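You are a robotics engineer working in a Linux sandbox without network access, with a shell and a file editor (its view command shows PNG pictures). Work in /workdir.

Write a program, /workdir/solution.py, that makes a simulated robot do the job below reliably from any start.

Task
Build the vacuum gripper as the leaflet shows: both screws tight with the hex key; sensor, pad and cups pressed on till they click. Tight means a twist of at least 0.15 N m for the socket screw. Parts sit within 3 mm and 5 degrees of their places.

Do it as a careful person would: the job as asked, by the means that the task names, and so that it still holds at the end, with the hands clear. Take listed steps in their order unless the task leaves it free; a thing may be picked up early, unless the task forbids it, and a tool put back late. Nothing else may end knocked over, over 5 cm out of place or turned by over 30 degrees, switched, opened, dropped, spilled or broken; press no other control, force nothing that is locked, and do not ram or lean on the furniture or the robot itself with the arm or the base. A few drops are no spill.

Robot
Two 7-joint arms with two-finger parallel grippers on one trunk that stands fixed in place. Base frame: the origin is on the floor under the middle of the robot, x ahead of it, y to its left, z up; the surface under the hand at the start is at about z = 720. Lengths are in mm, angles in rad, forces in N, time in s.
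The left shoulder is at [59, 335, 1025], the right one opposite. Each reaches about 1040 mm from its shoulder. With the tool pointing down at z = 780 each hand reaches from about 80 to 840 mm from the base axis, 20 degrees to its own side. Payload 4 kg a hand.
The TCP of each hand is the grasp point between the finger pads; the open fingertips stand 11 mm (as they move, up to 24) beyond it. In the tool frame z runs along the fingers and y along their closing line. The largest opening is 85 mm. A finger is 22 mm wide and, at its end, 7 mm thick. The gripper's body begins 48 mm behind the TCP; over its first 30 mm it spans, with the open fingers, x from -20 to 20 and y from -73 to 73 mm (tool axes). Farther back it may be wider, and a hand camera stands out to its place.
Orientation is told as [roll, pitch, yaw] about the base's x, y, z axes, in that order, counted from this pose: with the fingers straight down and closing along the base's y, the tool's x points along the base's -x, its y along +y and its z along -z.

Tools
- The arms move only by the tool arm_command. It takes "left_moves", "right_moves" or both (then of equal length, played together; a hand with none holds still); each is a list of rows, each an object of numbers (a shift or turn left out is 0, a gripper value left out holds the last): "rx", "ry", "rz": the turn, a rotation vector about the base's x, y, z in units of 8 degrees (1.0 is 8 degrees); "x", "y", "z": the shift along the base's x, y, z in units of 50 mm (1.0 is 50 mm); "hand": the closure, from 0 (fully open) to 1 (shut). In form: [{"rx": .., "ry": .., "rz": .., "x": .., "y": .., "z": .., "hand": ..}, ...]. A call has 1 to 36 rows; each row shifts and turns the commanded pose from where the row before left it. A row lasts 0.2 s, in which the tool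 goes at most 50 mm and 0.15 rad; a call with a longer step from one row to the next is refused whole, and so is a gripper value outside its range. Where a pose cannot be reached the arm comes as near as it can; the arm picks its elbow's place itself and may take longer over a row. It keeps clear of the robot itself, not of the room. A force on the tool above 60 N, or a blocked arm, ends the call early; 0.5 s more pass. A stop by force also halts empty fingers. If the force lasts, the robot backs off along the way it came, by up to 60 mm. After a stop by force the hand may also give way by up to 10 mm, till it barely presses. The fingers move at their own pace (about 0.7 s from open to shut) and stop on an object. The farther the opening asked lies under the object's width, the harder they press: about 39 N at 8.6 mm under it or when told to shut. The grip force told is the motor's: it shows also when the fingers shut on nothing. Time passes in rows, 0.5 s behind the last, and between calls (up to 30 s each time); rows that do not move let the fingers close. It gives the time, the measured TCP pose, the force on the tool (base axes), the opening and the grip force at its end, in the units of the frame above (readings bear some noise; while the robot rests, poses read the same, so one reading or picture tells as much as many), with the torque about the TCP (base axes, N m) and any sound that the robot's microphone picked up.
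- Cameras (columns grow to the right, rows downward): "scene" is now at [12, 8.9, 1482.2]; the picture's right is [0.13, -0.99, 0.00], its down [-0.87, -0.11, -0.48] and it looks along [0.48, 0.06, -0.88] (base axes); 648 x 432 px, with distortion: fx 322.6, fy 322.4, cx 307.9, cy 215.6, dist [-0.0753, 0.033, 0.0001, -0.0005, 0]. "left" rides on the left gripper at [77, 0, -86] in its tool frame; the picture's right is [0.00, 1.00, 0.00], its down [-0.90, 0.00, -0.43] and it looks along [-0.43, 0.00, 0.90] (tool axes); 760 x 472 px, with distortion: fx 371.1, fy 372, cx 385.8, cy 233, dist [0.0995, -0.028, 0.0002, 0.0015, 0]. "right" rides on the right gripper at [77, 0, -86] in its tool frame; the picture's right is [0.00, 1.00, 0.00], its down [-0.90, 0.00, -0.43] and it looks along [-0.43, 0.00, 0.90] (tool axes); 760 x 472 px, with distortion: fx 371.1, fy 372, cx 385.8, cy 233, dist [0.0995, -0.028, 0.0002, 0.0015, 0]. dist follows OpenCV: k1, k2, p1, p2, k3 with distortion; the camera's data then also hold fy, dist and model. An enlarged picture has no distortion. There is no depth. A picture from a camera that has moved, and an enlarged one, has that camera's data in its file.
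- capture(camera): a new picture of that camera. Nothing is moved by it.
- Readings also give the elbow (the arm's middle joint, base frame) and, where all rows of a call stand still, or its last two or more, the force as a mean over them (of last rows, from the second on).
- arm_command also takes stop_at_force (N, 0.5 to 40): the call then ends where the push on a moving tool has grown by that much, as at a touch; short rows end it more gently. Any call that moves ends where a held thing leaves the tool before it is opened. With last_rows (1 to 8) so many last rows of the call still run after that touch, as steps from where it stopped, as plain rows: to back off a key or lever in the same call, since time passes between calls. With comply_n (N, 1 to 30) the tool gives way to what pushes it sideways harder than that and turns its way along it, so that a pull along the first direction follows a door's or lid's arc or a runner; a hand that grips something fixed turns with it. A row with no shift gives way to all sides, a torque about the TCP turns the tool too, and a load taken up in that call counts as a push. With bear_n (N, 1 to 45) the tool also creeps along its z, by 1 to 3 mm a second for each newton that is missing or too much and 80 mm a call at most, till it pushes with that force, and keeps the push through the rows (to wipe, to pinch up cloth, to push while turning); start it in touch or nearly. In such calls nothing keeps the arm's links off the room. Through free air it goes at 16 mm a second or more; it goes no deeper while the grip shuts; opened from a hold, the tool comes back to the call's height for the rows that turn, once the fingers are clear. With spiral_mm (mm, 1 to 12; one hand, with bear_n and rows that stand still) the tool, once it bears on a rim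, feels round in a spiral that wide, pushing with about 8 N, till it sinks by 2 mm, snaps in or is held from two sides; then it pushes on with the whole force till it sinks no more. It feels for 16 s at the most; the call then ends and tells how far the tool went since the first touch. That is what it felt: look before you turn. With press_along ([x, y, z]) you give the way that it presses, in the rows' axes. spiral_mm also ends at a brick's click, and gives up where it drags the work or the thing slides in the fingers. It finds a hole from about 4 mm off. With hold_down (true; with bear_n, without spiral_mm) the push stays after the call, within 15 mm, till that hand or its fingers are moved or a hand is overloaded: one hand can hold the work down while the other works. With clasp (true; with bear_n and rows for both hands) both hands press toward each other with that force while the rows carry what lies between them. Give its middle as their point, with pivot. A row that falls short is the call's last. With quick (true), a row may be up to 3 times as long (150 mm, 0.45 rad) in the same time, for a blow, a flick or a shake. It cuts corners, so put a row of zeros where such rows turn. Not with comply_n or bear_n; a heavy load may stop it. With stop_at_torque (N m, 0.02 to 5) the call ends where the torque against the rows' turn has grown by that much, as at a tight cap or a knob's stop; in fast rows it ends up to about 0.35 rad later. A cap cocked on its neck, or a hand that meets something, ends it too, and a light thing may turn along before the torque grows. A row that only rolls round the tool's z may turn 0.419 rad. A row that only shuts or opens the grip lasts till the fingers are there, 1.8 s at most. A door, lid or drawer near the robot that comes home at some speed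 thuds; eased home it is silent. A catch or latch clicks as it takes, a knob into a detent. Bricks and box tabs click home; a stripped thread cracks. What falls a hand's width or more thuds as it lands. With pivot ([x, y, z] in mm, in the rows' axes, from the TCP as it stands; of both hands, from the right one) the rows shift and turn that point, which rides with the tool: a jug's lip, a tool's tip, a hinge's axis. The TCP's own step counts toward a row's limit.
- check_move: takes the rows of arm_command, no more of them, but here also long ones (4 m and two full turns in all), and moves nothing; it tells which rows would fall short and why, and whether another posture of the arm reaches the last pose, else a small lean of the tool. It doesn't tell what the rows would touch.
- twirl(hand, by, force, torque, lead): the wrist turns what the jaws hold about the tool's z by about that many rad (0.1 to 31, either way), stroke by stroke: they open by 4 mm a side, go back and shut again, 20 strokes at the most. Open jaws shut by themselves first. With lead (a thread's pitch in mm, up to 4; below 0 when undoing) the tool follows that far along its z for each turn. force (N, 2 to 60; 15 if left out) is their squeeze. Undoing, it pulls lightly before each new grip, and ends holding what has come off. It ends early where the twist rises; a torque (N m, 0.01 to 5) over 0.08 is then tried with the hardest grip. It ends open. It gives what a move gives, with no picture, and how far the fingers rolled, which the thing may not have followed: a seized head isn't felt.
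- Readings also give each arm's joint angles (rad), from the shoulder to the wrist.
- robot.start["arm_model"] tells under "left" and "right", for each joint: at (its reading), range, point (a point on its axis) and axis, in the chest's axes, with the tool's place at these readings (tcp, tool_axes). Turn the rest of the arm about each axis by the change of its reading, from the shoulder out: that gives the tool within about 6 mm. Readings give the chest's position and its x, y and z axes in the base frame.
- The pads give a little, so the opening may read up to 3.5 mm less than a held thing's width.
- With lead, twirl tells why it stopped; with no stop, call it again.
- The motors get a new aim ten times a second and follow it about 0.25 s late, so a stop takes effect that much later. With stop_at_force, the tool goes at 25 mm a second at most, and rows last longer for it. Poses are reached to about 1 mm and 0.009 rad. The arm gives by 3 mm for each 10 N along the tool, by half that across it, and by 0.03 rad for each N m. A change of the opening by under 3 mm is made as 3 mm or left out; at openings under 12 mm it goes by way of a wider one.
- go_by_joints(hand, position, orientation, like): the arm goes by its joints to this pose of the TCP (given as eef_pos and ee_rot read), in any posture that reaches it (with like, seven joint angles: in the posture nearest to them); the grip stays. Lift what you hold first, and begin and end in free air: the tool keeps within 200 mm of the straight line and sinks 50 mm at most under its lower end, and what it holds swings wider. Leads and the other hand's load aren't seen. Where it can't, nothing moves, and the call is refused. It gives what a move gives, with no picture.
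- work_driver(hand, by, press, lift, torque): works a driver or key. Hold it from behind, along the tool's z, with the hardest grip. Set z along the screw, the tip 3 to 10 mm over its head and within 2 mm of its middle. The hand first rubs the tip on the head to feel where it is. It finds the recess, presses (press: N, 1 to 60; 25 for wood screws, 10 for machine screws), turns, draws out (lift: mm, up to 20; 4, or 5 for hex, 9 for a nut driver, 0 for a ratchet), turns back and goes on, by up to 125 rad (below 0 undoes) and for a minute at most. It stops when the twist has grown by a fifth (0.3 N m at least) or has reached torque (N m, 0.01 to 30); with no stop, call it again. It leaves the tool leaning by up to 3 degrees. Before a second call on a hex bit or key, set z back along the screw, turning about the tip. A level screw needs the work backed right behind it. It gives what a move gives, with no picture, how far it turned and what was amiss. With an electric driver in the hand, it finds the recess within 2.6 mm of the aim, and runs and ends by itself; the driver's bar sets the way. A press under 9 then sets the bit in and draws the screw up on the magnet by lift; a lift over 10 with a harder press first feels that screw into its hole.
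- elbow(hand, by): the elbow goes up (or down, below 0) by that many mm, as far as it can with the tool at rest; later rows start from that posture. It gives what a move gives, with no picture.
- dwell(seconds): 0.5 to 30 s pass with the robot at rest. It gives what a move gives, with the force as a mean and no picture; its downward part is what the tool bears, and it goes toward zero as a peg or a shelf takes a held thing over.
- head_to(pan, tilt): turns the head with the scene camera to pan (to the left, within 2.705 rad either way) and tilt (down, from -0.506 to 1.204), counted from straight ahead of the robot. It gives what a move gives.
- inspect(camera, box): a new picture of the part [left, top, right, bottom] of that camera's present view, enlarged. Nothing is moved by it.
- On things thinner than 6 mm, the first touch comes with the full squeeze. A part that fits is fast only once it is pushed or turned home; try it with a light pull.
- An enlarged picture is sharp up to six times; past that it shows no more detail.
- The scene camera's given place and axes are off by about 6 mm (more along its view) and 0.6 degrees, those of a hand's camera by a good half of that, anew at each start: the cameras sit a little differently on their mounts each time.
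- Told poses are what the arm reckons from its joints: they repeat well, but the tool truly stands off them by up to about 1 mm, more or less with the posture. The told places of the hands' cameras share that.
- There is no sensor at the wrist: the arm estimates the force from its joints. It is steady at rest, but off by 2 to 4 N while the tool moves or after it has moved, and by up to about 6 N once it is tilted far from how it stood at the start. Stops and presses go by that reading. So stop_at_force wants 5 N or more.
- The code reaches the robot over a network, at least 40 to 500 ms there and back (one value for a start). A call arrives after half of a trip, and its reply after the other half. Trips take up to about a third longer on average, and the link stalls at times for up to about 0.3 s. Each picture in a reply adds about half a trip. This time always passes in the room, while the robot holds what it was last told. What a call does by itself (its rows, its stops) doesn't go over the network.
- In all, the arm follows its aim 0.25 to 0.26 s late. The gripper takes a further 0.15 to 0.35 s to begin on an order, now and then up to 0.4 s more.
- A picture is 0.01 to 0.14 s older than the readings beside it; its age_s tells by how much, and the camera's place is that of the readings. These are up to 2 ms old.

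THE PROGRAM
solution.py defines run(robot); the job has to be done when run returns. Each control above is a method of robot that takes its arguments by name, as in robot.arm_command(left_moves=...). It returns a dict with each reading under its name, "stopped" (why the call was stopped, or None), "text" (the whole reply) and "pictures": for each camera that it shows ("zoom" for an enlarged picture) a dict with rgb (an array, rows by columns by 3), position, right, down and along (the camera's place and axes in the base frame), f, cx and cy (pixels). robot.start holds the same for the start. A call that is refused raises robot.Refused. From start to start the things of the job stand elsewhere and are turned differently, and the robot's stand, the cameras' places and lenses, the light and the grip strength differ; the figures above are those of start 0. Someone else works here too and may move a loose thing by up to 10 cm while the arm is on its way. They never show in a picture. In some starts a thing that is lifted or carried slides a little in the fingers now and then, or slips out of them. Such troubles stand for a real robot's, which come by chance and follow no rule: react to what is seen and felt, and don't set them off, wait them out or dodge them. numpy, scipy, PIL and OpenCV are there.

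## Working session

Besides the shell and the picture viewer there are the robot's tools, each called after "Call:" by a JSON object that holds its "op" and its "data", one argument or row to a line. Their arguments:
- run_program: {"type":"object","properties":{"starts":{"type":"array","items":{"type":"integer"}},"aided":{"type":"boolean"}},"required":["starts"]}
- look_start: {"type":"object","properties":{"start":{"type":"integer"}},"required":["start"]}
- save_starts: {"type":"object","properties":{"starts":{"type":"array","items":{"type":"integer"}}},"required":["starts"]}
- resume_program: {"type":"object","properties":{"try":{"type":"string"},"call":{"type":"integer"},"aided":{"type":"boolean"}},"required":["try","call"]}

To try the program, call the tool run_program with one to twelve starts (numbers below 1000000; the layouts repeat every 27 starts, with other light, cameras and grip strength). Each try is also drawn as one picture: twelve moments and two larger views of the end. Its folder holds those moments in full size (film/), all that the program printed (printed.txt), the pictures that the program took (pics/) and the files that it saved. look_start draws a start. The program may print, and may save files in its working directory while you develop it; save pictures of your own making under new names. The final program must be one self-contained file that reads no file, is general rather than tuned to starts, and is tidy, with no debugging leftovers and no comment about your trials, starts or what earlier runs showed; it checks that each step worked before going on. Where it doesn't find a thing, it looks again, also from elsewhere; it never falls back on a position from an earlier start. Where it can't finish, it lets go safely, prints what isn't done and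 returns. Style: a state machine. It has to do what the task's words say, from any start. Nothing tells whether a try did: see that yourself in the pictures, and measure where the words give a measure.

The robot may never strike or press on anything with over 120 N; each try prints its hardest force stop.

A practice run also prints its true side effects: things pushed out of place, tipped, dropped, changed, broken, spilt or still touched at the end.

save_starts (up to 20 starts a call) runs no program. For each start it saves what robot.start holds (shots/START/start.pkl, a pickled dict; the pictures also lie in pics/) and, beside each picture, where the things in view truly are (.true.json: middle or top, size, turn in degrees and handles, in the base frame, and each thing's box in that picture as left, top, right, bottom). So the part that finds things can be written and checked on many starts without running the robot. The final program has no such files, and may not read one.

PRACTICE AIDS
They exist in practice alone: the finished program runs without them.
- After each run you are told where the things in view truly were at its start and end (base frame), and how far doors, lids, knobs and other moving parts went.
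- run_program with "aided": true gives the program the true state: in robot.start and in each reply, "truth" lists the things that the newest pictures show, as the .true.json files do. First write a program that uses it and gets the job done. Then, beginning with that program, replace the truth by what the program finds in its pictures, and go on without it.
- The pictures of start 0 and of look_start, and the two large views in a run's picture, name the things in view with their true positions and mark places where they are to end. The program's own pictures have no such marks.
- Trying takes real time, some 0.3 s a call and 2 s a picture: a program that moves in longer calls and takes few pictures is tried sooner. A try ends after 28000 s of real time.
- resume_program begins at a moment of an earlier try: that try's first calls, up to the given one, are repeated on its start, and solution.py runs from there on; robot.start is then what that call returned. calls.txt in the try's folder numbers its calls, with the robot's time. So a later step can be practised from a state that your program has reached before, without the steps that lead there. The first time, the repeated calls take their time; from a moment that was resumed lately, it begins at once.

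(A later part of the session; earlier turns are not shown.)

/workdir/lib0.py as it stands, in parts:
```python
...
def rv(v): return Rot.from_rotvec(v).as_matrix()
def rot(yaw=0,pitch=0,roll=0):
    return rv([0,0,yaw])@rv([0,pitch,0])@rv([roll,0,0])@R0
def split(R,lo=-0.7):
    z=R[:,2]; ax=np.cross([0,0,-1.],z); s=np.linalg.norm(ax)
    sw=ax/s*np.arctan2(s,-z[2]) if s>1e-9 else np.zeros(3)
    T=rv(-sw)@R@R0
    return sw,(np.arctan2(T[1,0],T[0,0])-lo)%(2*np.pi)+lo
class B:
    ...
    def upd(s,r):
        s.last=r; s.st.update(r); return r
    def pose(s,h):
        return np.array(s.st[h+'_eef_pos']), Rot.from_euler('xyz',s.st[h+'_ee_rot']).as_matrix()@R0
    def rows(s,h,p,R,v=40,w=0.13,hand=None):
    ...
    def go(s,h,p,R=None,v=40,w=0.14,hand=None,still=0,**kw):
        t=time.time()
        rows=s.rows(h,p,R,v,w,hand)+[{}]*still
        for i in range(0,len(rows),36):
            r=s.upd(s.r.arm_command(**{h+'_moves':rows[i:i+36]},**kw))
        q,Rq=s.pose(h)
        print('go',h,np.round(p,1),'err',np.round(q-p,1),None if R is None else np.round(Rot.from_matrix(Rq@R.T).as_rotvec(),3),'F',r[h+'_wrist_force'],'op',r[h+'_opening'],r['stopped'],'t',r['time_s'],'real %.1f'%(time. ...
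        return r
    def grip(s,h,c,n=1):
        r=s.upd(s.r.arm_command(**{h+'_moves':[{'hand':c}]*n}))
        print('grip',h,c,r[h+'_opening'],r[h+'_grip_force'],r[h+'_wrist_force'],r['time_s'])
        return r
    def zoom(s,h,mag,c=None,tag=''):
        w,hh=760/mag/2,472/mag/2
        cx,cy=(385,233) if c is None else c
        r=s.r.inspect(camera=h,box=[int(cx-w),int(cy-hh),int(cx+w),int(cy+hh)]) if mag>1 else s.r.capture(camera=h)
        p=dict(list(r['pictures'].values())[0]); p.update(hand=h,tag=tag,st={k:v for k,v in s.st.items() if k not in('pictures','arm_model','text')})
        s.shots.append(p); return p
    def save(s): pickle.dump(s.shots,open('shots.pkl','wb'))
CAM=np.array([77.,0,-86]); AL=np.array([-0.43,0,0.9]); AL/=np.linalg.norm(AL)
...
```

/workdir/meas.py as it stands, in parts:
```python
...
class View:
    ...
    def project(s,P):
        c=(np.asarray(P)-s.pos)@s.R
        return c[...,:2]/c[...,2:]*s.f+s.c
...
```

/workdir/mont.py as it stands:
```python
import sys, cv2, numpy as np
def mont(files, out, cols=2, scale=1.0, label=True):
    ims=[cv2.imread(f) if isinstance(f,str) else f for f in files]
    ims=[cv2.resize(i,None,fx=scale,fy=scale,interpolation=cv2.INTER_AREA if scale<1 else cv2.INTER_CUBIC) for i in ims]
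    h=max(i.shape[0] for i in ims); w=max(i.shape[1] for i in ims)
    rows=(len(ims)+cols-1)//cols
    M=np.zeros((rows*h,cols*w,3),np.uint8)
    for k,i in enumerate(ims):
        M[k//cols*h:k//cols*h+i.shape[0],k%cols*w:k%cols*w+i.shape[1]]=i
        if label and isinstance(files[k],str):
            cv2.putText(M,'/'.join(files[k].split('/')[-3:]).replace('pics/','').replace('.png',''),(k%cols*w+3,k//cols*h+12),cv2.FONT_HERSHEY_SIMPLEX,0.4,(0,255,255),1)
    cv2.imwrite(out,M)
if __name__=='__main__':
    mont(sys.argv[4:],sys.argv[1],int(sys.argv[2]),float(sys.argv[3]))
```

```bash
cd /workdir
cat >> lib0.py <<'EOF'
def ext(w): return 11+np.sqrt(57.15**2-(w/2-5.7)**2)-43.7
def op(w): return float(np.clip(1-w/85,0,1))
def fine(b,h,p,R,tol=0.35):
    b.go(h,p,R)
    for i in range(3):
        q,_=b.pose(h)
        if np.linalg.norm(q-p)<tol*1.5: break
        b.go(h,q+(p-q)*0.6,R)
def say(r,h):
    print('   >>',r['time_s'],r[h+'_eef_pos'],r[h+'_ee_rot'],'F',r[h+'_wrist_force'],'T',r[h+'_wrist_torque'],'op',r[h+'_opening'],r[h+'_grip_force'],'|',r['stopped'],'|',[l for l in r['text'].split('\n') if not l.startswith(('left_','right_','time_s','chest','head pan')) and 'joints allow' not in l])
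def truth(r,name): print('   truth',[(t['centre'],t['yaw'],t['tilt']) for t in r.get('truth',[]) if t['name']==name])
def pix(b,h,P):
    p,R=b.pose(h); c=(np.array(P)-p)@R-CAM; d=np.array([-0.902,0,-0.432])
    return 385.8+371*c[1]/(c@AL),233+371*(c@d)/(c@AL)
Z=np.array([0,0,1.])
EOF
sed -i "s/^        print('go',h,np.round(p,1).*/        if r['stopped'] or np.linalg.norm(q-p)>1.5: print('go',h,np.round(p,1),'err',np.round(q-p,1),'F',r[h+'_wrist_force'],str(r['stopped'])[:80],r[h+'_joint angles'])/" lib0.py
cat > solution.py <<'EOF'
import sys,os,time
sys.path.insert(0,'/workdir')
from lib0 import *
def run(robot):
    b=B(robot); h='right'
    b.go('left',[450,350,1000],rot())
    S=np.array([645.2,-30.6,720])
    def look(P,mag,name=None):
        b.zoom(h,mag,pix(b,h,P))
        if name: truth(robot.capture(camera='scene'),name)
    # gasket
    g=np.array([587.5,-221,734.0]); R=rot(np.pi+np.radians(-0.7))
    b.go(h,g+Z*80,R); fine(b,h,g+Z*(ext(76)-0.5),R); say(b.grip(h,1),h)
    b.go(h,g+Z*90,R); look(g+Z*75,1.5,'flange gasket')
    R=rot(np.pi); t=S+Z*(44+ext(76)-0.5)
    b.go(h,t+Z*45,R); fine(b,h,t+Z*15,R); look(S+Z*50,1.5)
    say(b.go(h,t,R,v=3,stop_at_force=6),h)
    b.grip(h,0); b.go(h,t+Z*90,R); look(S+Z*50,2,'flange gasket')
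    # plate
    g=np.array([476,-10.5,720+9.5+ext(18)]); yaw=2.705
    R=rot(np.pi/2+yaw-np.pi/2+np.pi-np.pi/2); 
    R=rot(-np.pi+yaw-2*np.pi+np.pi/2)
    b.go(h,g+Z*90,R,hand=op(34)); fine(b,h,g,R); say(b.grip(h,1),h)
    b.go(h,g+Z*100,R); look(g+Z*75,1,'gripper plate')
    R=rv([0,0,-yaw])@R; t=S+Z*(48+9.5+ext(18))
    b.go(h,t+Z*45,R); fine(b,h,t+Z*11,R); look(S+Z*60,1)
    say(b.go(h,t-Z*2,R,v=3,stop_at_force=6),h)
    b.grip(h,op(34)); b.go(h,t+Z*80,R,hand=op(34)); b.grip(h,0); look(S+Z*50,1.5,'gripper plate')
    b.save()
EOF
```

```text
(no output)
```

Call:
{"op": "run_program", "data": {
  "starts": [0],
  "aided": true
}}

```text
start 0: the program ran to its end; ended at 54 s after 40 calls; force stops 0; side effects: none; picture: runs/008_start0/film.png
truly, at the start (base frame, mm): flange gasket middle [588.0, -221.0, 736.0], turned -91.0 degrees; gripper plate middle [477.0, -8.0, 741.0], turned 65.0 degrees; stem spring middle [499.0, 257.0, 728.0], turned 112.0 degrees; guide collar middle [550.0, 173.0, 731.0], turned 105.0 degrees; stem spring middle [665.0, 169.0, 734.0], turned 101.0 degrees; guide collar middle [702.0, -39.0, 729.0], turned -108.0 degrees; stem spring middle [480.0, 126.0, 728.0], turned -118.0 degrees; guide collar middle [767.0, 6.0, 725.0], turned -18.0 degrees; stem spring middle [750.0, -45.0, 728.0], turned -100.0 degrees; guide collar middle [596.0, 125.0, 731.0], turned 41.0 degrees; lifting pad middle [666.0, 230.0, 739.0], turned -60.0 degrees; cell sensor middle [568.0, 305.0, 728.0], turned 64.0 degrees; socket screw middle [667.0, -264.0, 731.0], turned 57.0 degrees; socket screw middle [579.0, -389.0, 725.0], turned 104.0 degrees; suction cup middle [761.0, -107.0, 729.0], turned 57.0 degrees; suction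 cup middle [679.0, 324.0, 729.0], turned 121.0 degrees
truly, at the end (base frame, mm): flange gasket middle [645.0, -30.0, 767.0], turned -90.0 degrees; gripper plate middle [645.0, -33.0, 790.0], turned -90.0 degrees; stem spring middle [499.0, 257.0, 728.0], turned 112.0 degrees; guide collar middle [550.0, 173.0, 731.0], turned 105.0 degrees; stem spring middle [665.0, 169.0, 734.0], turned 101.0 degrees; guide collar middle [702.0, -39.0, 729.0], turned -108.0 degrees; stem spring middle [480.0, 126.0, 728.0], turned -118.0 degrees; guide collar middle [767.0, 6.0, 725.0], turned -18.0 degrees; stem spring middle [750.0, -45.0, 728.0], turned -100.0 degrees; guide collar middle [596.0, 125.0, 731.0], turned 41.0 degrees; lifting pad middle [666.0, 230.0, 739.0], turned -60.0 degrees; cell sensor middle [568.0, 305.0, 728.0], turned 64.0 degrees; socket screw middle [667.0, -264.0, 731.0], turned 57.0 degrees; socket screw middle [579.0, -389.0, 725.0], turned 104.0 degrees; suction cup middle [761.0, -107.0, 729.0], turned 57.0 degrees; suction cup middle [679.0, 324.0, 729.0], turned 121.0 degrees
go right [ 587.5 -221.   814. ] err [-1.4  1.7  0.1] F [-1.4, -1.6, -0.9] None [0.101, 0.791, -0.176, 1.478, 0.159, 0.887, -0.335]
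go right [ 587.5 -221.   747.9] err [ 0.9 -0.7  1.2] F [-0.3, -1.6, -1.0] None [0.117, 0.901, -0.148, 1.501, 0.175, 0.756, -0.351]
grip right 1 76.0 38.7 [0.1, -2.0, -0.1] 11.6
   >> 11.6 [587.2, -220.9, 748.1] [-0.003, 0.005, 3.129] F [0.1, -2.0, -0.1] T [0.32, 0.01, 0.06] op 76.0 38.7 | None | []
   truth [([588.0, -221.0, 813.0], -91.0, 2)]
go right [645.2 -30.6 777.9] err [-0.2  0.4 11.3] F [0.3, -1.8, -0.2] stopped in row 4 (right hand): the force on the tool changed by as much as was a [0.412, 1.08, -0.159, 0.915, 0.155, 1.154, -0.555]
   >> 21.4 [645.0, -30.2, 789.2] [0.0, 0.003, 3.138] F [0.3, -1.8, -0.2] T [0.27, 0.23, -0.11] op 76.0 38.5 | stopped in row 4 (right hand): the force on the tool changed by as much as was asked; the commanded pose now lies on the row's line, as far along as the tool got | ["stopped in row 4 (right hand): the force on the tool changed by as much as was asked; the commanded pose now lies on the row's line, as far along as the tool got"]
grip right 0 85.0 0.0 [0.9, -1.7, 0.2] 22.7
   truth [([645.0, -30.0, 767.0], -90.0, 0)]
grip right 1 17.9 38.9 [-0.2, -0.3, -1.4] 33.3
   >> 33.3 [476.6, -10.3, 753.9] [0.004, -0.002, 1.134] F [-0.2, -0.3, -1.4] T [0.07, 0.41, -0.02] op 17.9 38.9 | None | []
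   truth [([476.0, -9.0, 840.0], 65.0, 1)]
go right [645.2 -30.6 812.9] err [ 0.  -0.2  1.7] F [-1.3, -2.4, -2.4] None [0.29, 1.103, -0.522, 0.874, 0.487, 1.262, 0.873]
go right [645.2 -30.6 799.9] err [0.4 0.  2.5] F [-1.6, -2.0, 1.2] None [0.291, 1.117, -0.515, 0.885, 0.489, 1.239, 0.86]
   >> 47.8 [645.6, -30.6, 802.4] [0.0, -0.002, -1.576] F [-1.6, -2.0, 1.2] T [0.24, 0.02, -0.01] op 17.9 38.5 | None | []
grip right 0.6 33.9 0.1 [0.2, -1.2, -1.4] 49.9
go right [645.2 -30.6 881.9] err [-0.3  0.2 -3.1] F [-0.3, -2.5, -0.7] None [0.297, 1.038, -0.531, 0.796, 0.452, 1.391, 0.895]
grip right 0 84.6 0.1 [-0.1, -2.5, -0.8] 53.4
   truth [([645.0, -33.0, 790.0], -90.0, 0)]
```

```bash
cd /workdir; cat > last.sh <<'EOF'
#!/bin/bash
# montage of the saved shots of the newest run
D=$(ls -d runs/* | tail -1); python3 - "$D" "${1:-3}" "${2:-0.6}" <<'PY'
import sys,pickle
from mont import mont
S=pickle.load(open(sys.argv[1]+'/shots.pkl','rb'))
mont([s['rgb'][...,::-1] for s in S],'v/a.png',int(sys.argv[2]),float(sys.argv[3]))
PY
echo $D; tail -1 $D/calls.txt | cut -c1-150
EOF
chmod +x last.sh; ./last.sh
```

```text
runs/008_start0
40 53.8 s capture
```

View /workdir/v/a.png

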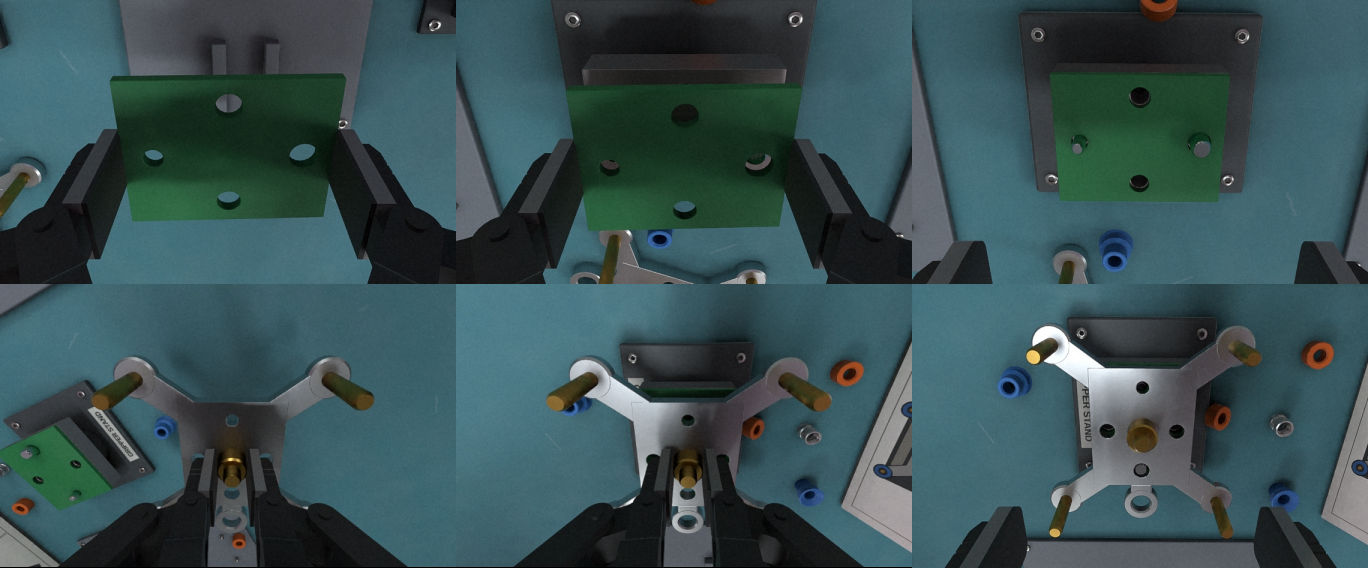

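```bash
cd /workdir
cat > solution.py <<'EOF'
import sys,os,time
sys.path.insert(0,'/workdir')
from lib0 import *
def run(robot):
    b=B(robot); h='right'
    b.upd(robot.arm_command(right_moves=[{}]))
    S=np.array([645.2,-30.6,720])
    def look(P,mag,name=None):
        b.zoom(h,mag,pix(b,h,P))
        if name: truth(robot.capture(camera='scene'),name)
    u=lambda a:np.array([np.cos(a),np.sin(a),0])
    for c,yaw,hole,paz in (((579,-389),np.radians(104),-21,0.4),((667,-264),np.radians(0),21,1.75)):
        c=np.array([*c,720.+(6 if hole>0 else 0)]); R=rot(yaw)
        g=c-u(yaw)*8+Z*(ext(13)+1.2)
        b.go(h,b.pose(h)[0]*[1,1,0]+Z*900); b.go(h,g*[1,1,0]+Z*900,R,hand=op(22)); b.go(h,g+Z*30,R,still=2); fine(b,h,g,R); say(b.grip(h,1),h)
        b.go(h,g*[1,1,0]+Z*880,R); look(b.pose(h)[0]-Z*20,4,'socket screw')
        az=np.radians(27); st=np.array([420,-150,720.]); R=rot(az+np.pi)
        g=st+Z*(ext(13)+1.4)
        b.go(h,g+Z*100,R); b.go(h,g+Z*10,R,still=2); fine(b,h,g,R); b.grip(h,op(24)); b.go(h,g+Z*50,R)
        look(st+Z*5,4,'socket screw')
        head=st+u(az)*3+Z*6.7; a=u(az)*np.cos(0.157)+Z*np.sin(0.157)
        R=rot(az+np.pi,-np.radians(35)); corner=head+u(az)*2-Z*5.7
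        g=corner-R@[11,0,ext(13)]
        b.go(h,g+Z*50,R); b.go(h,g+Z*10,R,still=2); fine(b,h,g,R); say(b.grip(h,1),h)
        p,Rm=b.pose(h); hl=(head-p)@Rm
        b.go(h,g+Z*100,R); look(b.pose(h)[0]+R@hl-a*10,4,'socket screw')
        R=rot(paz+np.pi,np.radians(46))
        t=S+[hole,0,57+26]-R@hl
        b.go(h,t+Z*50,R); b.go(h,t+Z*10,R,still=2); fine(b,h,t+Z*2,R); look(S+[hole,0,60],3,'socket screw')
        say(b.go(h,t-Z*8,R,v=2,stop_at_force=6),h)
        b.grip(h,op(19)); b.go(h,b.pose(h)[0]+Z*50,R); look(S+[hole,0,65],3,'socket screw')
    b.save()
EOF
```

```text
(no output)
```

Call:
{"op": "resume_program", "data": {
  "try": "runs/008_start0",
  "call": 40,
  "aided": true
}}

```text
start 0: the program ran to its end; ended at 152 s after 80 calls; force stops 0; side effects: none; picture: runs/009_start0/film.png
truly, at the start (base frame, mm): flange gasket middle [588.0, -221.0, 736.0], turned -91.0 degrees; gripper plate middle [477.0, -8.0, 741.0], turned 65.0 degrees; stem spring middle [499.0, 257.0, 728.0], turned 112.0 degrees; guide collar middle [550.0, 173.0, 731.0], turned 105.0 degrees; stem spring middle [665.0, 169.0, 734.0], turned 101.0 degrees; guide collar middle [702.0, -39.0, 729.0], turned -108.0 degrees; stem spring middle [480.0, 126.0, 728.0], turned -118.0 degrees; guide collar middle [767.0, 6.0, 725.0], turned -18.0 degrees; stem spring middle [750.0, -45.0, 728.0], turned -100.0 degrees; guide collar middle [596.0, 125.0, 731.0], turned 41.0 degrees; lifting pad middle [666.0, 230.0, 739.0], turned -60.0 degrees; cell sensor middle [568.0, 305.0, 728.0], turned 64.0 degrees; socket screw middle [667.0, -264.0, 731.0], turned 57.0 degrees; socket screw middle [579.0, -389.0, 725.0], turned 104.0 degrees; suction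 cup middle [761.0, -107.0, 729.0], turned 57.0 degrees; suction cup middle [679.0, 324.0, 729.0], turned 121.0 degrees
truly, at the end (base frame, mm): flange gasket middle [645.0, -30.0, 767.0], turned -90.0 degrees; gripper plate middle [644.0, -33.0, 790.0], turned -90.0 degrees; stem spring middle [499.0, 257.0, 728.0], turned 112.0 degrees; guide collar middle [550.0, 173.0, 731.0], turned 105.0 degrees; stem spring middle [665.0, 169.0, 734.0], turned 101.0 degrees; guide collar middle [702.0, -39.0, 729.0], turned -108.0 degrees; stem spring middle [480.0, 126.0, 728.0], turned -118.0 degrees; guide collar middle [767.0, 6.0, 725.0], turned -18.0 degrees; stem spring middle [750.0, -45.0, 728.0], turned -100.0 degrees; guide collar middle [596.0, 125.0, 731.0], turned 41.0 degrees; lifting pad middle [666.0, 230.0, 739.0], turned -60.0 degrees; cell sensor middle [568.0, 305.0, 728.0], turned 64.0 degrees; socket screw middle [670.0, -288.0, 731.0], turned 138.0 degrees; socket screw middle [624.0, -30.0, 777.0], turned -176.0 degrees; suction cup middle [761.0, -107.0, 729.0], turned 57.0 degrees; suction cup middle [679.0, 324.0, 729.0], turned 121.0 degrees
 57.0, 81), ([412.0, -153.0, 725.0], 149.0, 81)]
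grip right 1 12.9 38.8 [0.7, -2.5, 0.3] 86.6
   >> 86.6 [429.4, -145.4, 747.9] [-0.004, -0.609, -2.675] F [0.7, -2.5, 0.3] T [0.33, 0.13, -0.28] op 12.9 38.8 | None | []
   truth [([667.0, -264.0, 731.0], 57.0, 81), ([411.0, -154.0, 824.0], 140.0, 82)]
   truth [([667.0, -264.0, 731.0], 57.0, 81), ([623.0, -30.0, 792.0], -173.0, 3)]
   >> 98.7 [605.8, -38.8, 805.3] [-0.002, 0.801, -2.74] F [0.3, -1.2, -0.9] T [0.06, -0.13, 0.25] op 12.9 38.5 | None | []
grip right 0.7764705882352941 18.7 0.0 [1.3, -2.1, -0.7] 100.0
   truth [([667.0, -264.0, 731.0], 57.0, 81), ([624.0, -30.0, 777.0], -176.0, 0)]
go right [ 659.  -264.   751.6] err [0.2 1.7 6. ] F [-5.2, -1.0, 10.8] None [-0.298, 1.22, -0.986, 1.201, 0.991, 1.203, 2.459]
go right [ 659.1 -263.3  754. ] err [0.2 3.5 2.8] F [-7.3, 1.8, 15.6] None [-0.3, 1.222, -0.99, 1.204, 0.991, 1.196, 2.459]
go right [ 659.1 -262.3  753.7] err [-0.   1.6  3.2] F [-8.0, 3.8, 20.1] None [-0.298, 1.218, -0.986, 1.208, 0.993, 1.194, 2.456]
go right [ 659.  -262.7  753.7] err [0.2 1.1 3.6] F [-8.8, 3.2, 26.9] None [-0.293, 1.218, -0.981, 1.199, 0.991, 1.203, 2.454]
grip right 1 11.3 38.7 [-7.1, 6.3, 25.8] 116.3
   >> 116.3 [659.8, -260.1, 757.9] [-0.007, 0.0, -0.003] F [-7.1, 6.3, 25.8] T [0.39, 0.18, -0.08] op 11.3 38.7 | None | []
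go right [ 659. -264.  880.] err [ -0.5  -7.3 -62.3] F [1.0, -0.4, -2.1] stopped in row 3 (right hand): the held thing left the tool; the commanded pose  [-0.304, 1.129, -1.005, 1.166, 0.927, 1.302, 2.494]
   truth [([670.0, -288.0, 731.0], 138.0, 81), ([624.0, -30.0, 777.0], -176.0, 0)]
go right [ 420.  -150.   845.8] err [-1.6  0.1 -0.7] F [0.0, -1.9, -1.2] None [0.14, 0.545, -0.454, 1.937, 0.346, 0.735, -0.328]
grip right 0.7176470588235294 24.2 0.0 [0.9, -1.5, -0.1] 129.4
   truth [([670.0, -288.0, 731.0], 138.0, 81), ([624.0, -30.0, 777.0], -176.0, 0)]
grip right 1 0.0 31.4 [0.2, -1.0, -1.7] 136.2
   >> 136.2 [428.8, -145.4, 747.2] [-0.002, -0.611, -2.669] F [0.2, -1.0, -1.7] T [0.09, 0.25, 0.04] op 0.0 31.4 | None | []
   truth [([670.0, -288.0, 731.0], 138.0, 81), ([624.0, -30.0, 777.0], -176.0, 0)]
   truth [([670.0, -288.0, 731.0], 138.0, 81), ([624.0, -30.0, 777.0], -176.0, 0)]
   >> 148.8 [668.9, -49.4, 804.5] [0.002, 0.801, -1.391] F [1.0, -0.9, -2.6] T [0.48, 0.19, 0.17] op 0.0 31.0 | None | []
grip right 0.7764705882352941 18.7 0.1 [1.5, -2.8, -1.7] 150.2
   truth [([670.0, -288.0, 731.0], 138.0, 81), ([624.0, -30.0, 777.0], -176.0, 0)]
```

```bash
cd /workdir; ./last.sh 5 0.42
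```

```text
runs/009_start0
120 151.7 s capture
```

View /workdir/v/a.png

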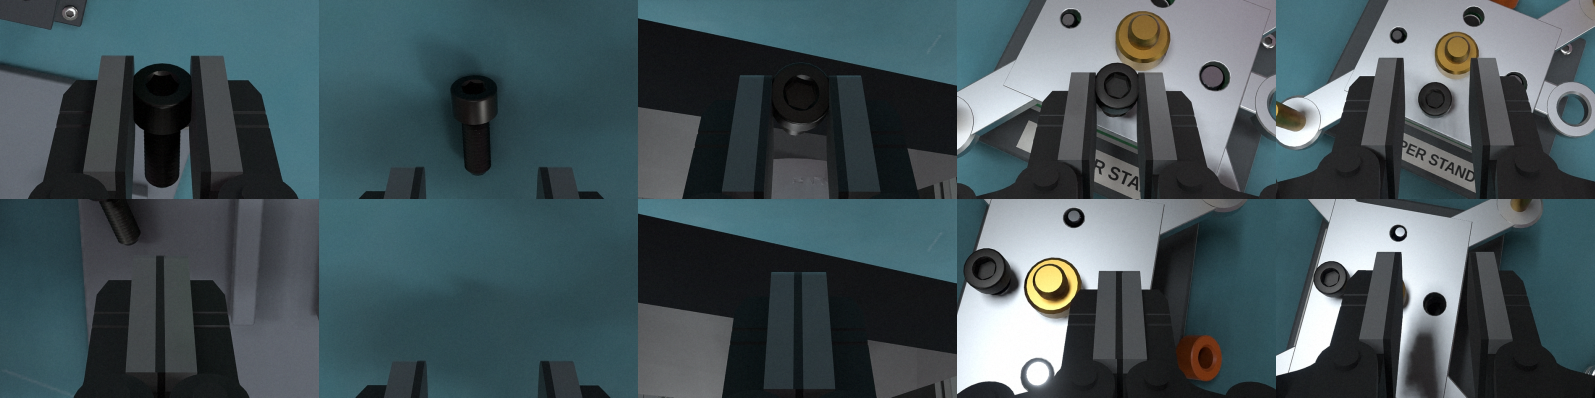

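```bash
cd /workdir; grep -n "capture" runs/009_start0/calls.txt | sed -n 5,10p; cat > m3.py <<'EOF'
from meas import *
from mont import mont
import json
from scipy.optimize import minimize
B=pickle.load(open('runs/006_start0/shots.pkl','rb')); cal=pickle.load(open('cal0.pkl','rb'))
def L(n,h):
    p=json.load(open(f'runs/004_start0/pics/{n}_zoom.json')); p['rgb']=cv2.imread(f'runs/004_start0/pics/{n}_zoom.png')[...,::-1].copy(); p['hand']=h; return View(p,cal[h])
V=[View(B[i],cal['right']) for i in (7,8,9)]+[L('035','right')]
def green(v):
    r,g,b=cv2.GaussianBlur(v.rgb,(0,0),0.8).astype(float).transpose(2,0,1); return (g>1.25*b)&(g>1.3*r)
M=[green(v) for v in V]
def pts(x):
    cx,cy,yaw,hx,hy,z0,z1,c=x
    P=np.array([[a*(hx-c*(k!=0)),b*(hy-c*(k!=1)),(z1-c*(k!=2)) if t else (z0+c*(k!=2))] for a in(1,-1) for b in (1,-1) for t in (0,1) for k in range(3)])
    return P@rv([0,0,yaw/50]).T+[cx,cy,0]
def cost(x):
    e=0
    for v,m in zip(V,M):
        im=np.zeros(m.shape,np.uint8); cv2.fillConvexPoly(im,cv2.convexHull((v.project(pts(x))*16).astype(np.int32)),255,cv2.LINE_AA,4); e+=abs(im/255-m).sum()
    return e
x=minimize(cost,[625,-450,0,35,10,808,828,3],method='Powell',options=dict(xtol=0.05,ftol=1e-4)).x; print(np.round(x,1))
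ims=[]
for v in V[1::2]:
    im=v.rgb[...,::-1].copy(); cv2.polylines(im,[cv2.convexHull(v.project(pts(x)).astype(np.int32))],True,(0,255,255)); ims.append(im)
# side-on rectified profiles
def side(v,c,half,res):
    d=np.array(c)-v.pos; d[2]=0; d/=np.linalg.norm(d); s=np.cross([0,0,1],d)
    g=np.arange(-half,half,res); a,b=np.meshgrid(-g,g,indexing='ij'); uv=v.project(np.array(c)+a[...,None]*[0,0,1]+b[...,None]*s).astype(np.float32)
    return cv2.remap(v.rgb,uv[...,0],uv[...,1],cv2.INTER_LINEAR)[...,::-1]
ims+= [B[i]['rgb'][...,::-1] for i in (27,28,29,32)]
mont(ims,'v/a.png',3,0.6)
EOF
python3 m3.py
```

```text
34:34 46.1 s capture
40:40 53.8 s capture
49:49 68.3 s capture
56:56 78.4 s capture
66:66 88.4 s capture
74:74 97.0 s capture
[ 6.252e+02 -4.509e+02 -2.000e-01  3.380e+01  7.100e+00  8.095e+02
  8.285e+02  2.800e+00]
```

View /workdir/v/a.png

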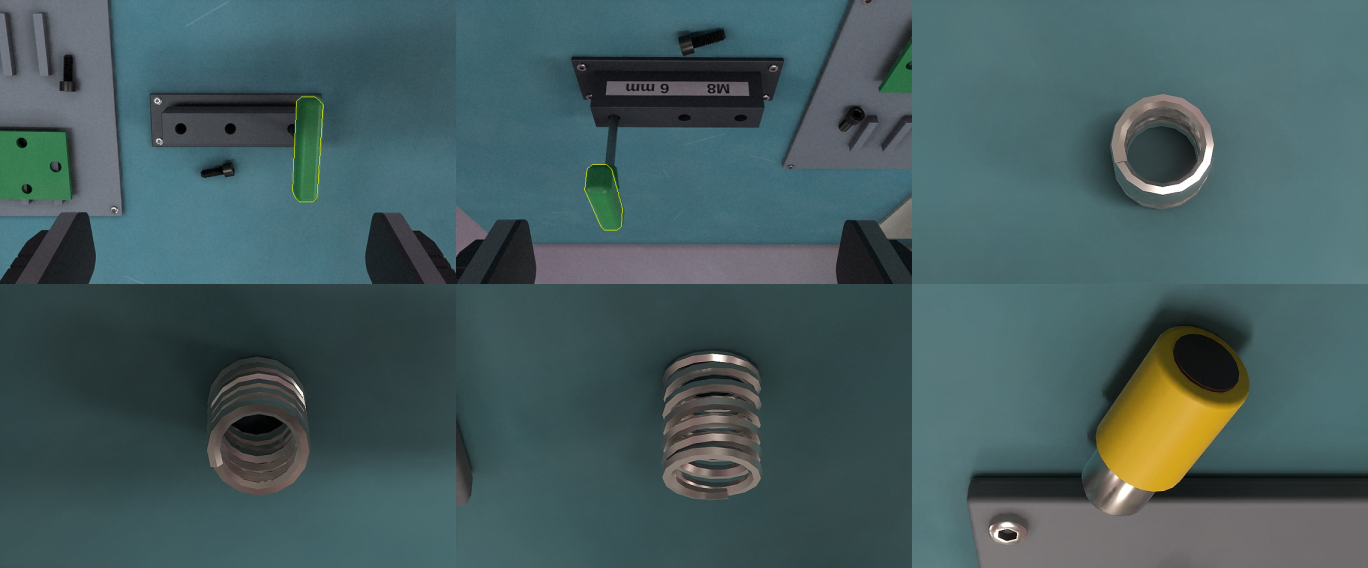

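```bash
cd /workdir; sed -n 76,81p runs/009_start0/calls.txt | cut -c1-80
cat > solution.py <<'EOF'
import sys,os,time
sys.path.insert(0,'/workdir')
from lib0 import *
def run(robot):
    b=B(robot); h='right'
    b.upd(robot.arm_command(right_moves=[{}]))
    S=np.array([645.2,-30.6,720])
    def look(P,mag,name=None):
        b.zoom(h,mag,pix(b,h,P))
        if name: truth(robot.capture(camera='scene'),name)
    R=rot(np.pi); k=np.array([625.2,-450.9,829-24+ext(16)])
    b.go(h,[600,-100,920],R); b.go(h,k+Z*80,R,hand=op(36)); b.go(h,k+Z*10,R,still=2); fine(b,h,k,R); say(b.grip(h,1),h)
    b.go(h,k+Z*100,R,v=20,still=2); look(k-Z*0,1.5); 
    p0=b.pose(h)[0]
    b.go(h,[520,-250,930],R); b.go(h,[520,-250,840],R,still=2); say(b.go(h,[520,-250,815],R,v=2,stop_at_force=6),h)
    L=b.pose(h)[0][2]-720; print('key length below tcp',L)
    b.go(h,[520,-250,930],R)
    t=np.array([624.2,-30.6,792+6+L])
    b.go(h,t+Z*30,R,still=2); fine(b,h,t,R); look(t-Z*L,3)
    for i in range(3):
        t0=time.time()
        r=b.upd(robot.work_driver(hand=h,by=90,press=10,lift=5,torque=0.4)); say(r,h); print('real',time.time()-t0, r['right_joint angles'])
        look(b.pose(h)[0]-Z*L,3,'socket screw')
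        p,Rm=b.pose(h); tip=p+Rm[:,2]*L
        if 'reached' in r['text'] or 'grown' in r['text']: break
    b.save()
EOF
```

```text
76 100.0 s arm_command
77 101.0 s arm_command
78 101.2 s inspect
79 101.4 s capture
80 103.3 s arm_command
81 108.6 s arm_command
```

Call:
{"op": "resume_program", "data": {
  "try": "runs/009_start0",
  "call": 80,
  "aided": true
}}

```text
start 0: the program ran to its end; ended at 291 s after 26 calls; force stops 0; side effects: vg key is still touched; picture: runs/010_start0/film.png
truly, at the start (base frame, mm): flange gasket middle [588.0, -221.0, 736.0], turned -91.0 degrees; gripper plate middle [477.0, -8.0, 741.0], turned 65.0 degrees; stem spring middle [499.0, 257.0, 728.0], turned 112.0 degrees; guide collar middle [550.0, 173.0, 731.0], turned 105.0 degrees; stem spring middle [665.0, 169.0, 734.0], turned 101.0 degrees; guide collar middle [702.0, -39.0, 729.0], turned -108.0 degrees; stem spring middle [480.0, 126.0, 728.0], turned -118.0 degrees; guide collar middle [767.0, 6.0, 725.0], turned -18.0 degrees; stem spring middle [750.0, -45.0, 728.0], turned -100.0 degrees; guide collar middle [596.0, 125.0, 731.0], turned 41.0 degrees; lifting pad middle [666.0, 230.0, 739.0], turned -60.0 degrees; cell sensor middle [568.0, 305.0, 728.0], turned 64.0 degrees; socket screw middle [667.0, -264.0, 731.0], turned 57.0 degrees; socket screw middle [579.0, -389.0, 725.0], turned 104.0 degrees; suction cup middle [761.0, -107.0, 729.0], turned 57.0 degrees; suction cup middle [679.0, 324.0, 729.0], turned 121.0 degrees
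truly, at the end (base frame, mm): flange gasket middle [645.0, -30.0, 767.0], turned -90.0 degrees; gripper plate middle [645.0, -33.0, 790.0], turned -90.0 degrees; stem spring middle [499.0, 257.0, 728.0], turned 112.0 degrees; guide collar middle [550.0, 173.0, 731.0], turned 105.0 degrees; stem spring middle [665.0, 169.0, 734.0], turned 101.0 degrees; guide collar middle [702.0, -39.0, 729.0], turned -108.0 degrees; stem spring middle [480.0, 126.0, 728.0], turned -118.0 degrees; guide collar middle [767.0, 6.0, 725.0], turned -18.0 degrees; stem spring middle [750.0, -45.0, 728.0], turned -100.0 degrees; guide collar middle [596.0, 125.0, 731.0], turned 41.0 degrees; lifting pad middle [666.0, 230.0, 739.0], turned -60.0 degrees; cell sensor middle [568.0, 305.0, 728.0], turned 64.0 degrees; socket screw middle [667.0, -264.0, 731.0], turned 57.0 degrees; socket screw middle [624.0, -30.0, 770.0], turned -13.0 degrees; suction cup middle [761.0, -107.0, 729.0], turned 57.0 degrees; suction cup middle [679.0, 324.0, 729.0], turned 121.0 degrees
grip right 1 16.0 39.1 [-0.2, -1.7, -0.2] 114.0
   >> 114.0 [625.0, -451.3, 829.7] [0.004, 0.0, 3.135] F [-0.2, -1.7, -0.2] T [0.35, 0.1, -0.13] op 16.0 39.1 | None | []
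go right [ 520 -250  815] err [-0.6  0.1 10.8] F [0.1, -0.1, -0.1] stopped in row 10 (right hand): the force on the tool changed by as much as was  [0.059, 0.648, -0.168, 1.74, 0.143, 0.766, -0.293]
   >> 122.4 [519.4, -249.9, 825.8] [-0.002, -0.002, -3.14] F [0.1, -0.1, -0.1] T [0.07, 0.18, 0.01] op 16.0 38.4 | stopped in row 10 (right hand): the force on the tool changed by as much as was asked; the commanded pose now lies on the row's line, as far along as the tool got | ["stopped in row 10 (right hand): the force on the tool changed by as much as was asked; the commanded pose now lies on the row's line, as far along as the tool got"]
key length below tcp 105.79999999999995
   >> 187.2 [623.1, -31.3, 895.8] [0.004, -0.003, 1.19] F [0.7, -0.8, -1.7] T [0.17, 0.15, -0.05] op 16.0 38.4 | None | ['turned: 11.24']
real 70.0659556388855 [0.485, 0.911, 0.003, 0.908, -0.007, 1.323, -2.431]
   truth [([667.0, -264.0, 731.0], 57.0, 81), ([624.0, -30.0, 775.0], -86.0, 0)]
   >> 236.1 [623.0, -30.4, 897.1] [0.005, -0.004, 0.99] F [1.3, -1.7, -1.0] T [0.37, 0.21, 0.09] op 16.0 38.7 | None | ['turned: 10.21']
real 63.73726797103882 [0.426, 0.92, -0.15, 0.899, 0.117, 1.33, -2.698]
   truth [([667.0, -264.0, 731.0], 57.0, 81), ([624.0, -30.0, 773.0], -38.0, 0)]
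   >> 290.0 [622.3, -30.0, 895.1] [-0.002, 0.004, 1.428] F [-1.5, -1.7, -2.1] T [0.21, -0.13, -0.17] op 16.0 38.8 | None | ['turned: 12.514']
real 68.11643433570862 [0.318, 0.96, -0.469, 0.895, 0.393, 1.36, -2.402]
   truth [([667.0, -264.0, 731.0], 57.0, 81), ([624.0, -30.0, 770.0], -13.0, 0)]
```

```bash
cd /workdir; ./last.sh 4 0.5; cat $(ls -d runs/* | tail -1)/printed.txt | cut -c1-700 | head -8
```

```text
runs/010_start0
106 290.4 s capture
grip right 1 16.0 39.1 [-0.2, -1.7, -0.2] 114.0
   >> 114.0 [625.0, -451.3, 829.7] [0.004, 0.0, 3.135] F [-0.2, -1.7, -0.2] T [0.35, 0.1, -0.13] op 16.0 39.1 | None | []
go right [ 520 -250  815] err [-0.6  0.1 10.8] F [0.1, -0.1, -0.1] stopped in row 10 (right hand): the force on the tool changed by as much as was  [0.059, 0.648, -0.168, 1.74, 0.143, 0.766, -0.293]
   >> 122.4 [519.4, -249.9, 825.8] [-0.002, -0.002, -3.14] F [0.1, -0.1, -0.1] T [0.07, 0.18, 0.01] op 16.0 38.4 | stopped in row 10 (right hand): the force on the tool changed by as much as was asked; the commanded pose now lies on the row's line, as far along as the tool got | ["stopped in row 10 (right hand): the force on the tool changed by as much as was asked; the commanded pose now lies on the row's line, as far along as the tool got"]
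key length below tcp 105.79999999999995
   >> 187.2 [623.1, -31.3, 895.8] [0.004, -0.003, 1.19] F [0.7, -0.8, -1.7] T [0.17, 0.15, -0.05] op 16.0 38.4 | None | ['turned: 11.24']
real 70.0659556388855 [0.485, 0.911, 0.003, 0.908, -0.007, 1.323, -2.431]
   truth [([667.0, -264.0, 731.0], 57.0, 81), ([624.0, -30.0, 775.0], -86.0, 0)]
```

View /workdir/v/a.png

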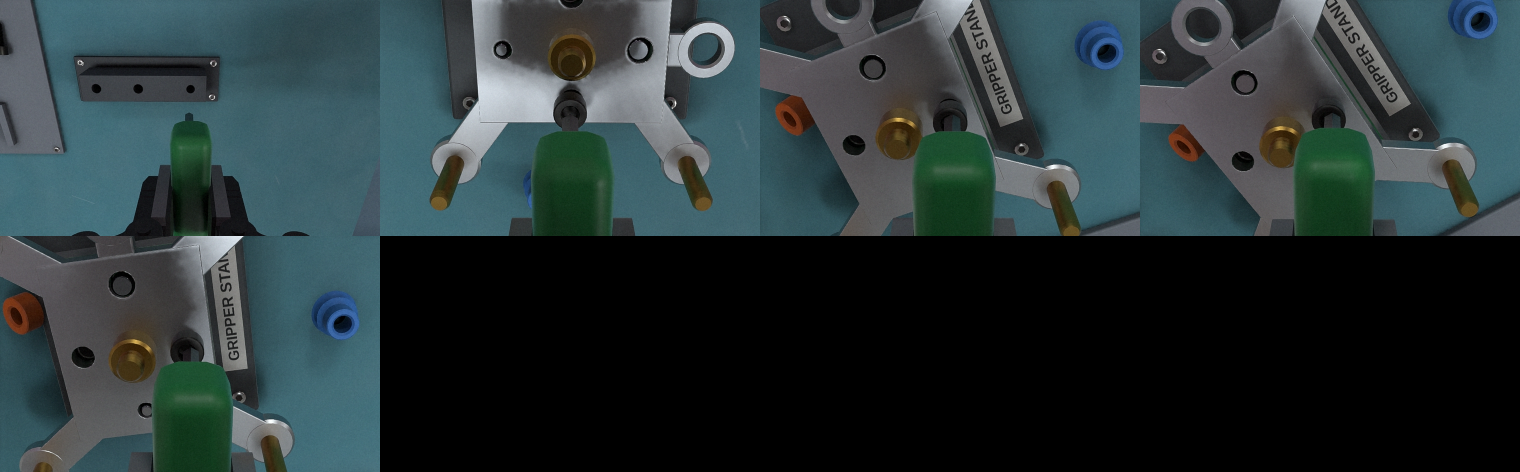

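```bash
cd /workdir
cat > solution.py <<'EOF'
import sys,os,time
sys.path.insert(0,'/workdir')
from lib0 import *
def run(robot):
    b=B(robot); h='right'
    b.upd(robot.arm_command(right_moves=[{}]))
    S=np.array([645.2,-30.6,720])
    def look(P,mag,name=None,h='right'):
        b.zoom(h,mag,pix(b,h,P))
        if name: truth(robot.capture(camera='scene'),name)
    u=lambda a:np.array([np.cos(a),np.sin(a),0])
    r=b.upd(robot.work_driver(hand=h,by=90,press=10,lift=5,torque=0.4)); say(r,h); print(list(r)[:6])
    p,Rm=b.pose(h); b.go(h,p+Z*40,v=10); R=rot(np.pi); k=np.array([625.2,-450.9,829-24+ext(16)])
    b.go(h,k+Z*90,R); b.go(h,k+Z*45,R,still=2); fine(b,h,k+Z*40,R); say(b.go(h,k-Z*3,R,v=4,stop_at_force=6),h); b.grip(h,op(36)); b.go(h,k+Z*90,R)
    def vpick(h,c,yaw,w,z,pitch=0):
        R=rot(yaw,pitch); g=np.array([c[0],c[1],z])-R[:,2]*ext(w)
        b.go(h,b.pose(h)[0]*[1,1,0]+Z*880); b.go(h,g*[1,1,0]+Z*880,R,hand=op(w+10)); b.go(h,g+Z*20,R,still=2); fine(b,h,g,R); r=b.grip(h,1)
        b.go(h,g*[1,1,0]+Z*870,R); return R
    # sensor
    yaw=np.radians(64); vpick('left',np.array([568,305,0])+u(yaw)*10,yaw+np.pi,16,721.5)
    az=np.radians(32); st=np.array([430,-100,720.]); R=rot(az+np.pi); g=st+Z*(ext(16)+1.8)
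    b.go('left',g+Z*110,R); b.go('left',g+Z*10,R,still=2); fine(b,'left',g,R); b.grip('left',op(26)); b.go('left',g+Z*150,R); b.go('left',[450,300,950],rot(np.pi))
    gp=st+Z*8; R=rot(az+np.pi,-np.radians(35)); g=gp+u(az)*2-Z*7-R@[11,0,ext(16)]
    b.go(h,g+Z*120,R,hand=op(26)); b.go(h,g+Z*10,R,still=2); fine(b,h,g,R); b.grip(h,1)
    p,Rm=b.pose(h); hl=(gp-p)@Rm; b.go(h,g+Z*120,R); look(b.pose(h)[0]+R@hl,4,'cell sensor')
    R=rot(0.5+np.pi,np.radians(55)); t=S+[0,-53,57+27]-R@hl
    b.go(h,t+Z*50,R); b.go(h,t+Z*10,R,still=2); fine(b,h,t+Z*2,R); look(S+[0,-53,60],3,'cell sensor')
    say(b.go(h,t-Z*14,R,v=2,stop_at_force=6),h)
    for f in (12,20,30,40):
        r=b.upd(robot.arm_command(right_moves=[{}]*5,bear_n=f,press_along=[0,0,-1])); say(r,h)
        if 'click' in r['text']: break
    b.grip(h,op(24)); b.go(h,b.pose(h)[0]+Z*50,R); look(S+[0,-53,65],3,'cell sensor'); b.go(h,[450,-350,950],rot(np.pi))
    h='left'
    def put(xy,z,w,yaw,name,press):
        R=rot(yaw); t=np.array([*xy,z+ext(w)])
        b.go(h,t+Z*50,R); b.go(h,t+Z*10,R,still=2); fine(b,h,t+Z*3,R); look(t-Z*ext(w),3,name,h)
        say(b.go(h,t-Z*(30 if name!='lifting pad' else 12),R,v=3,stop_at_force=6),h)
        for f in (12,20,30,40) if press else ():
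            r=b.upd(robot.arm_command(left_moves=[{}]*5,bear_n=f,press_along=[0,0,-1])); say(r,h)
            if 'click' in r['text']: break
        b.grip(h,op(w+8)); b.go(h,t+Z*50,R); look(t-Z*35,3,name,h)
    vpick(h,(666,230),np.pi,52,743); put(S[:2],797+17,52,np.pi-0.5,'lifting pad',1)
    st=S[:2]+[-50,50]
    vpick(h,(499,257),np.pi,14,728); put(st,810+8,14,np.pi-0.5,'stem spring',0)
    vpick(h,(596,125),np.pi+0.8,18,728); put(st,810+2,18,np.pi-0.5,'guide collar',0)
    vpick(h,(679,324),np.pi/2,21,728); put(st,810+8,21,np.pi-0.5,'suction cup',1)
    b.save()
EOF
sed -i "s/^def say(r,h):/def say(r,h):\n    print('   >>',r['time_s'],r[h+'_eef_pos'],'F',r[h+'_wrist_force'],'op',r[h+'_opening'],'|',[l[:130] for l in r['text'].split('\\\\n') if not l.startswith(('left_','right_','time_s','chest','head pan')) and 'joints allow' not in l])\ndef say0(r,h):/" lib0.py
sed -i "s/if r\['stopped'\] or np.linalg.norm(q-p)>1.5: print/if not kw and (r['stopped'] or np.linalg.norm(q-p)>3): print/" lib0.py
```

```text
(no output)
```

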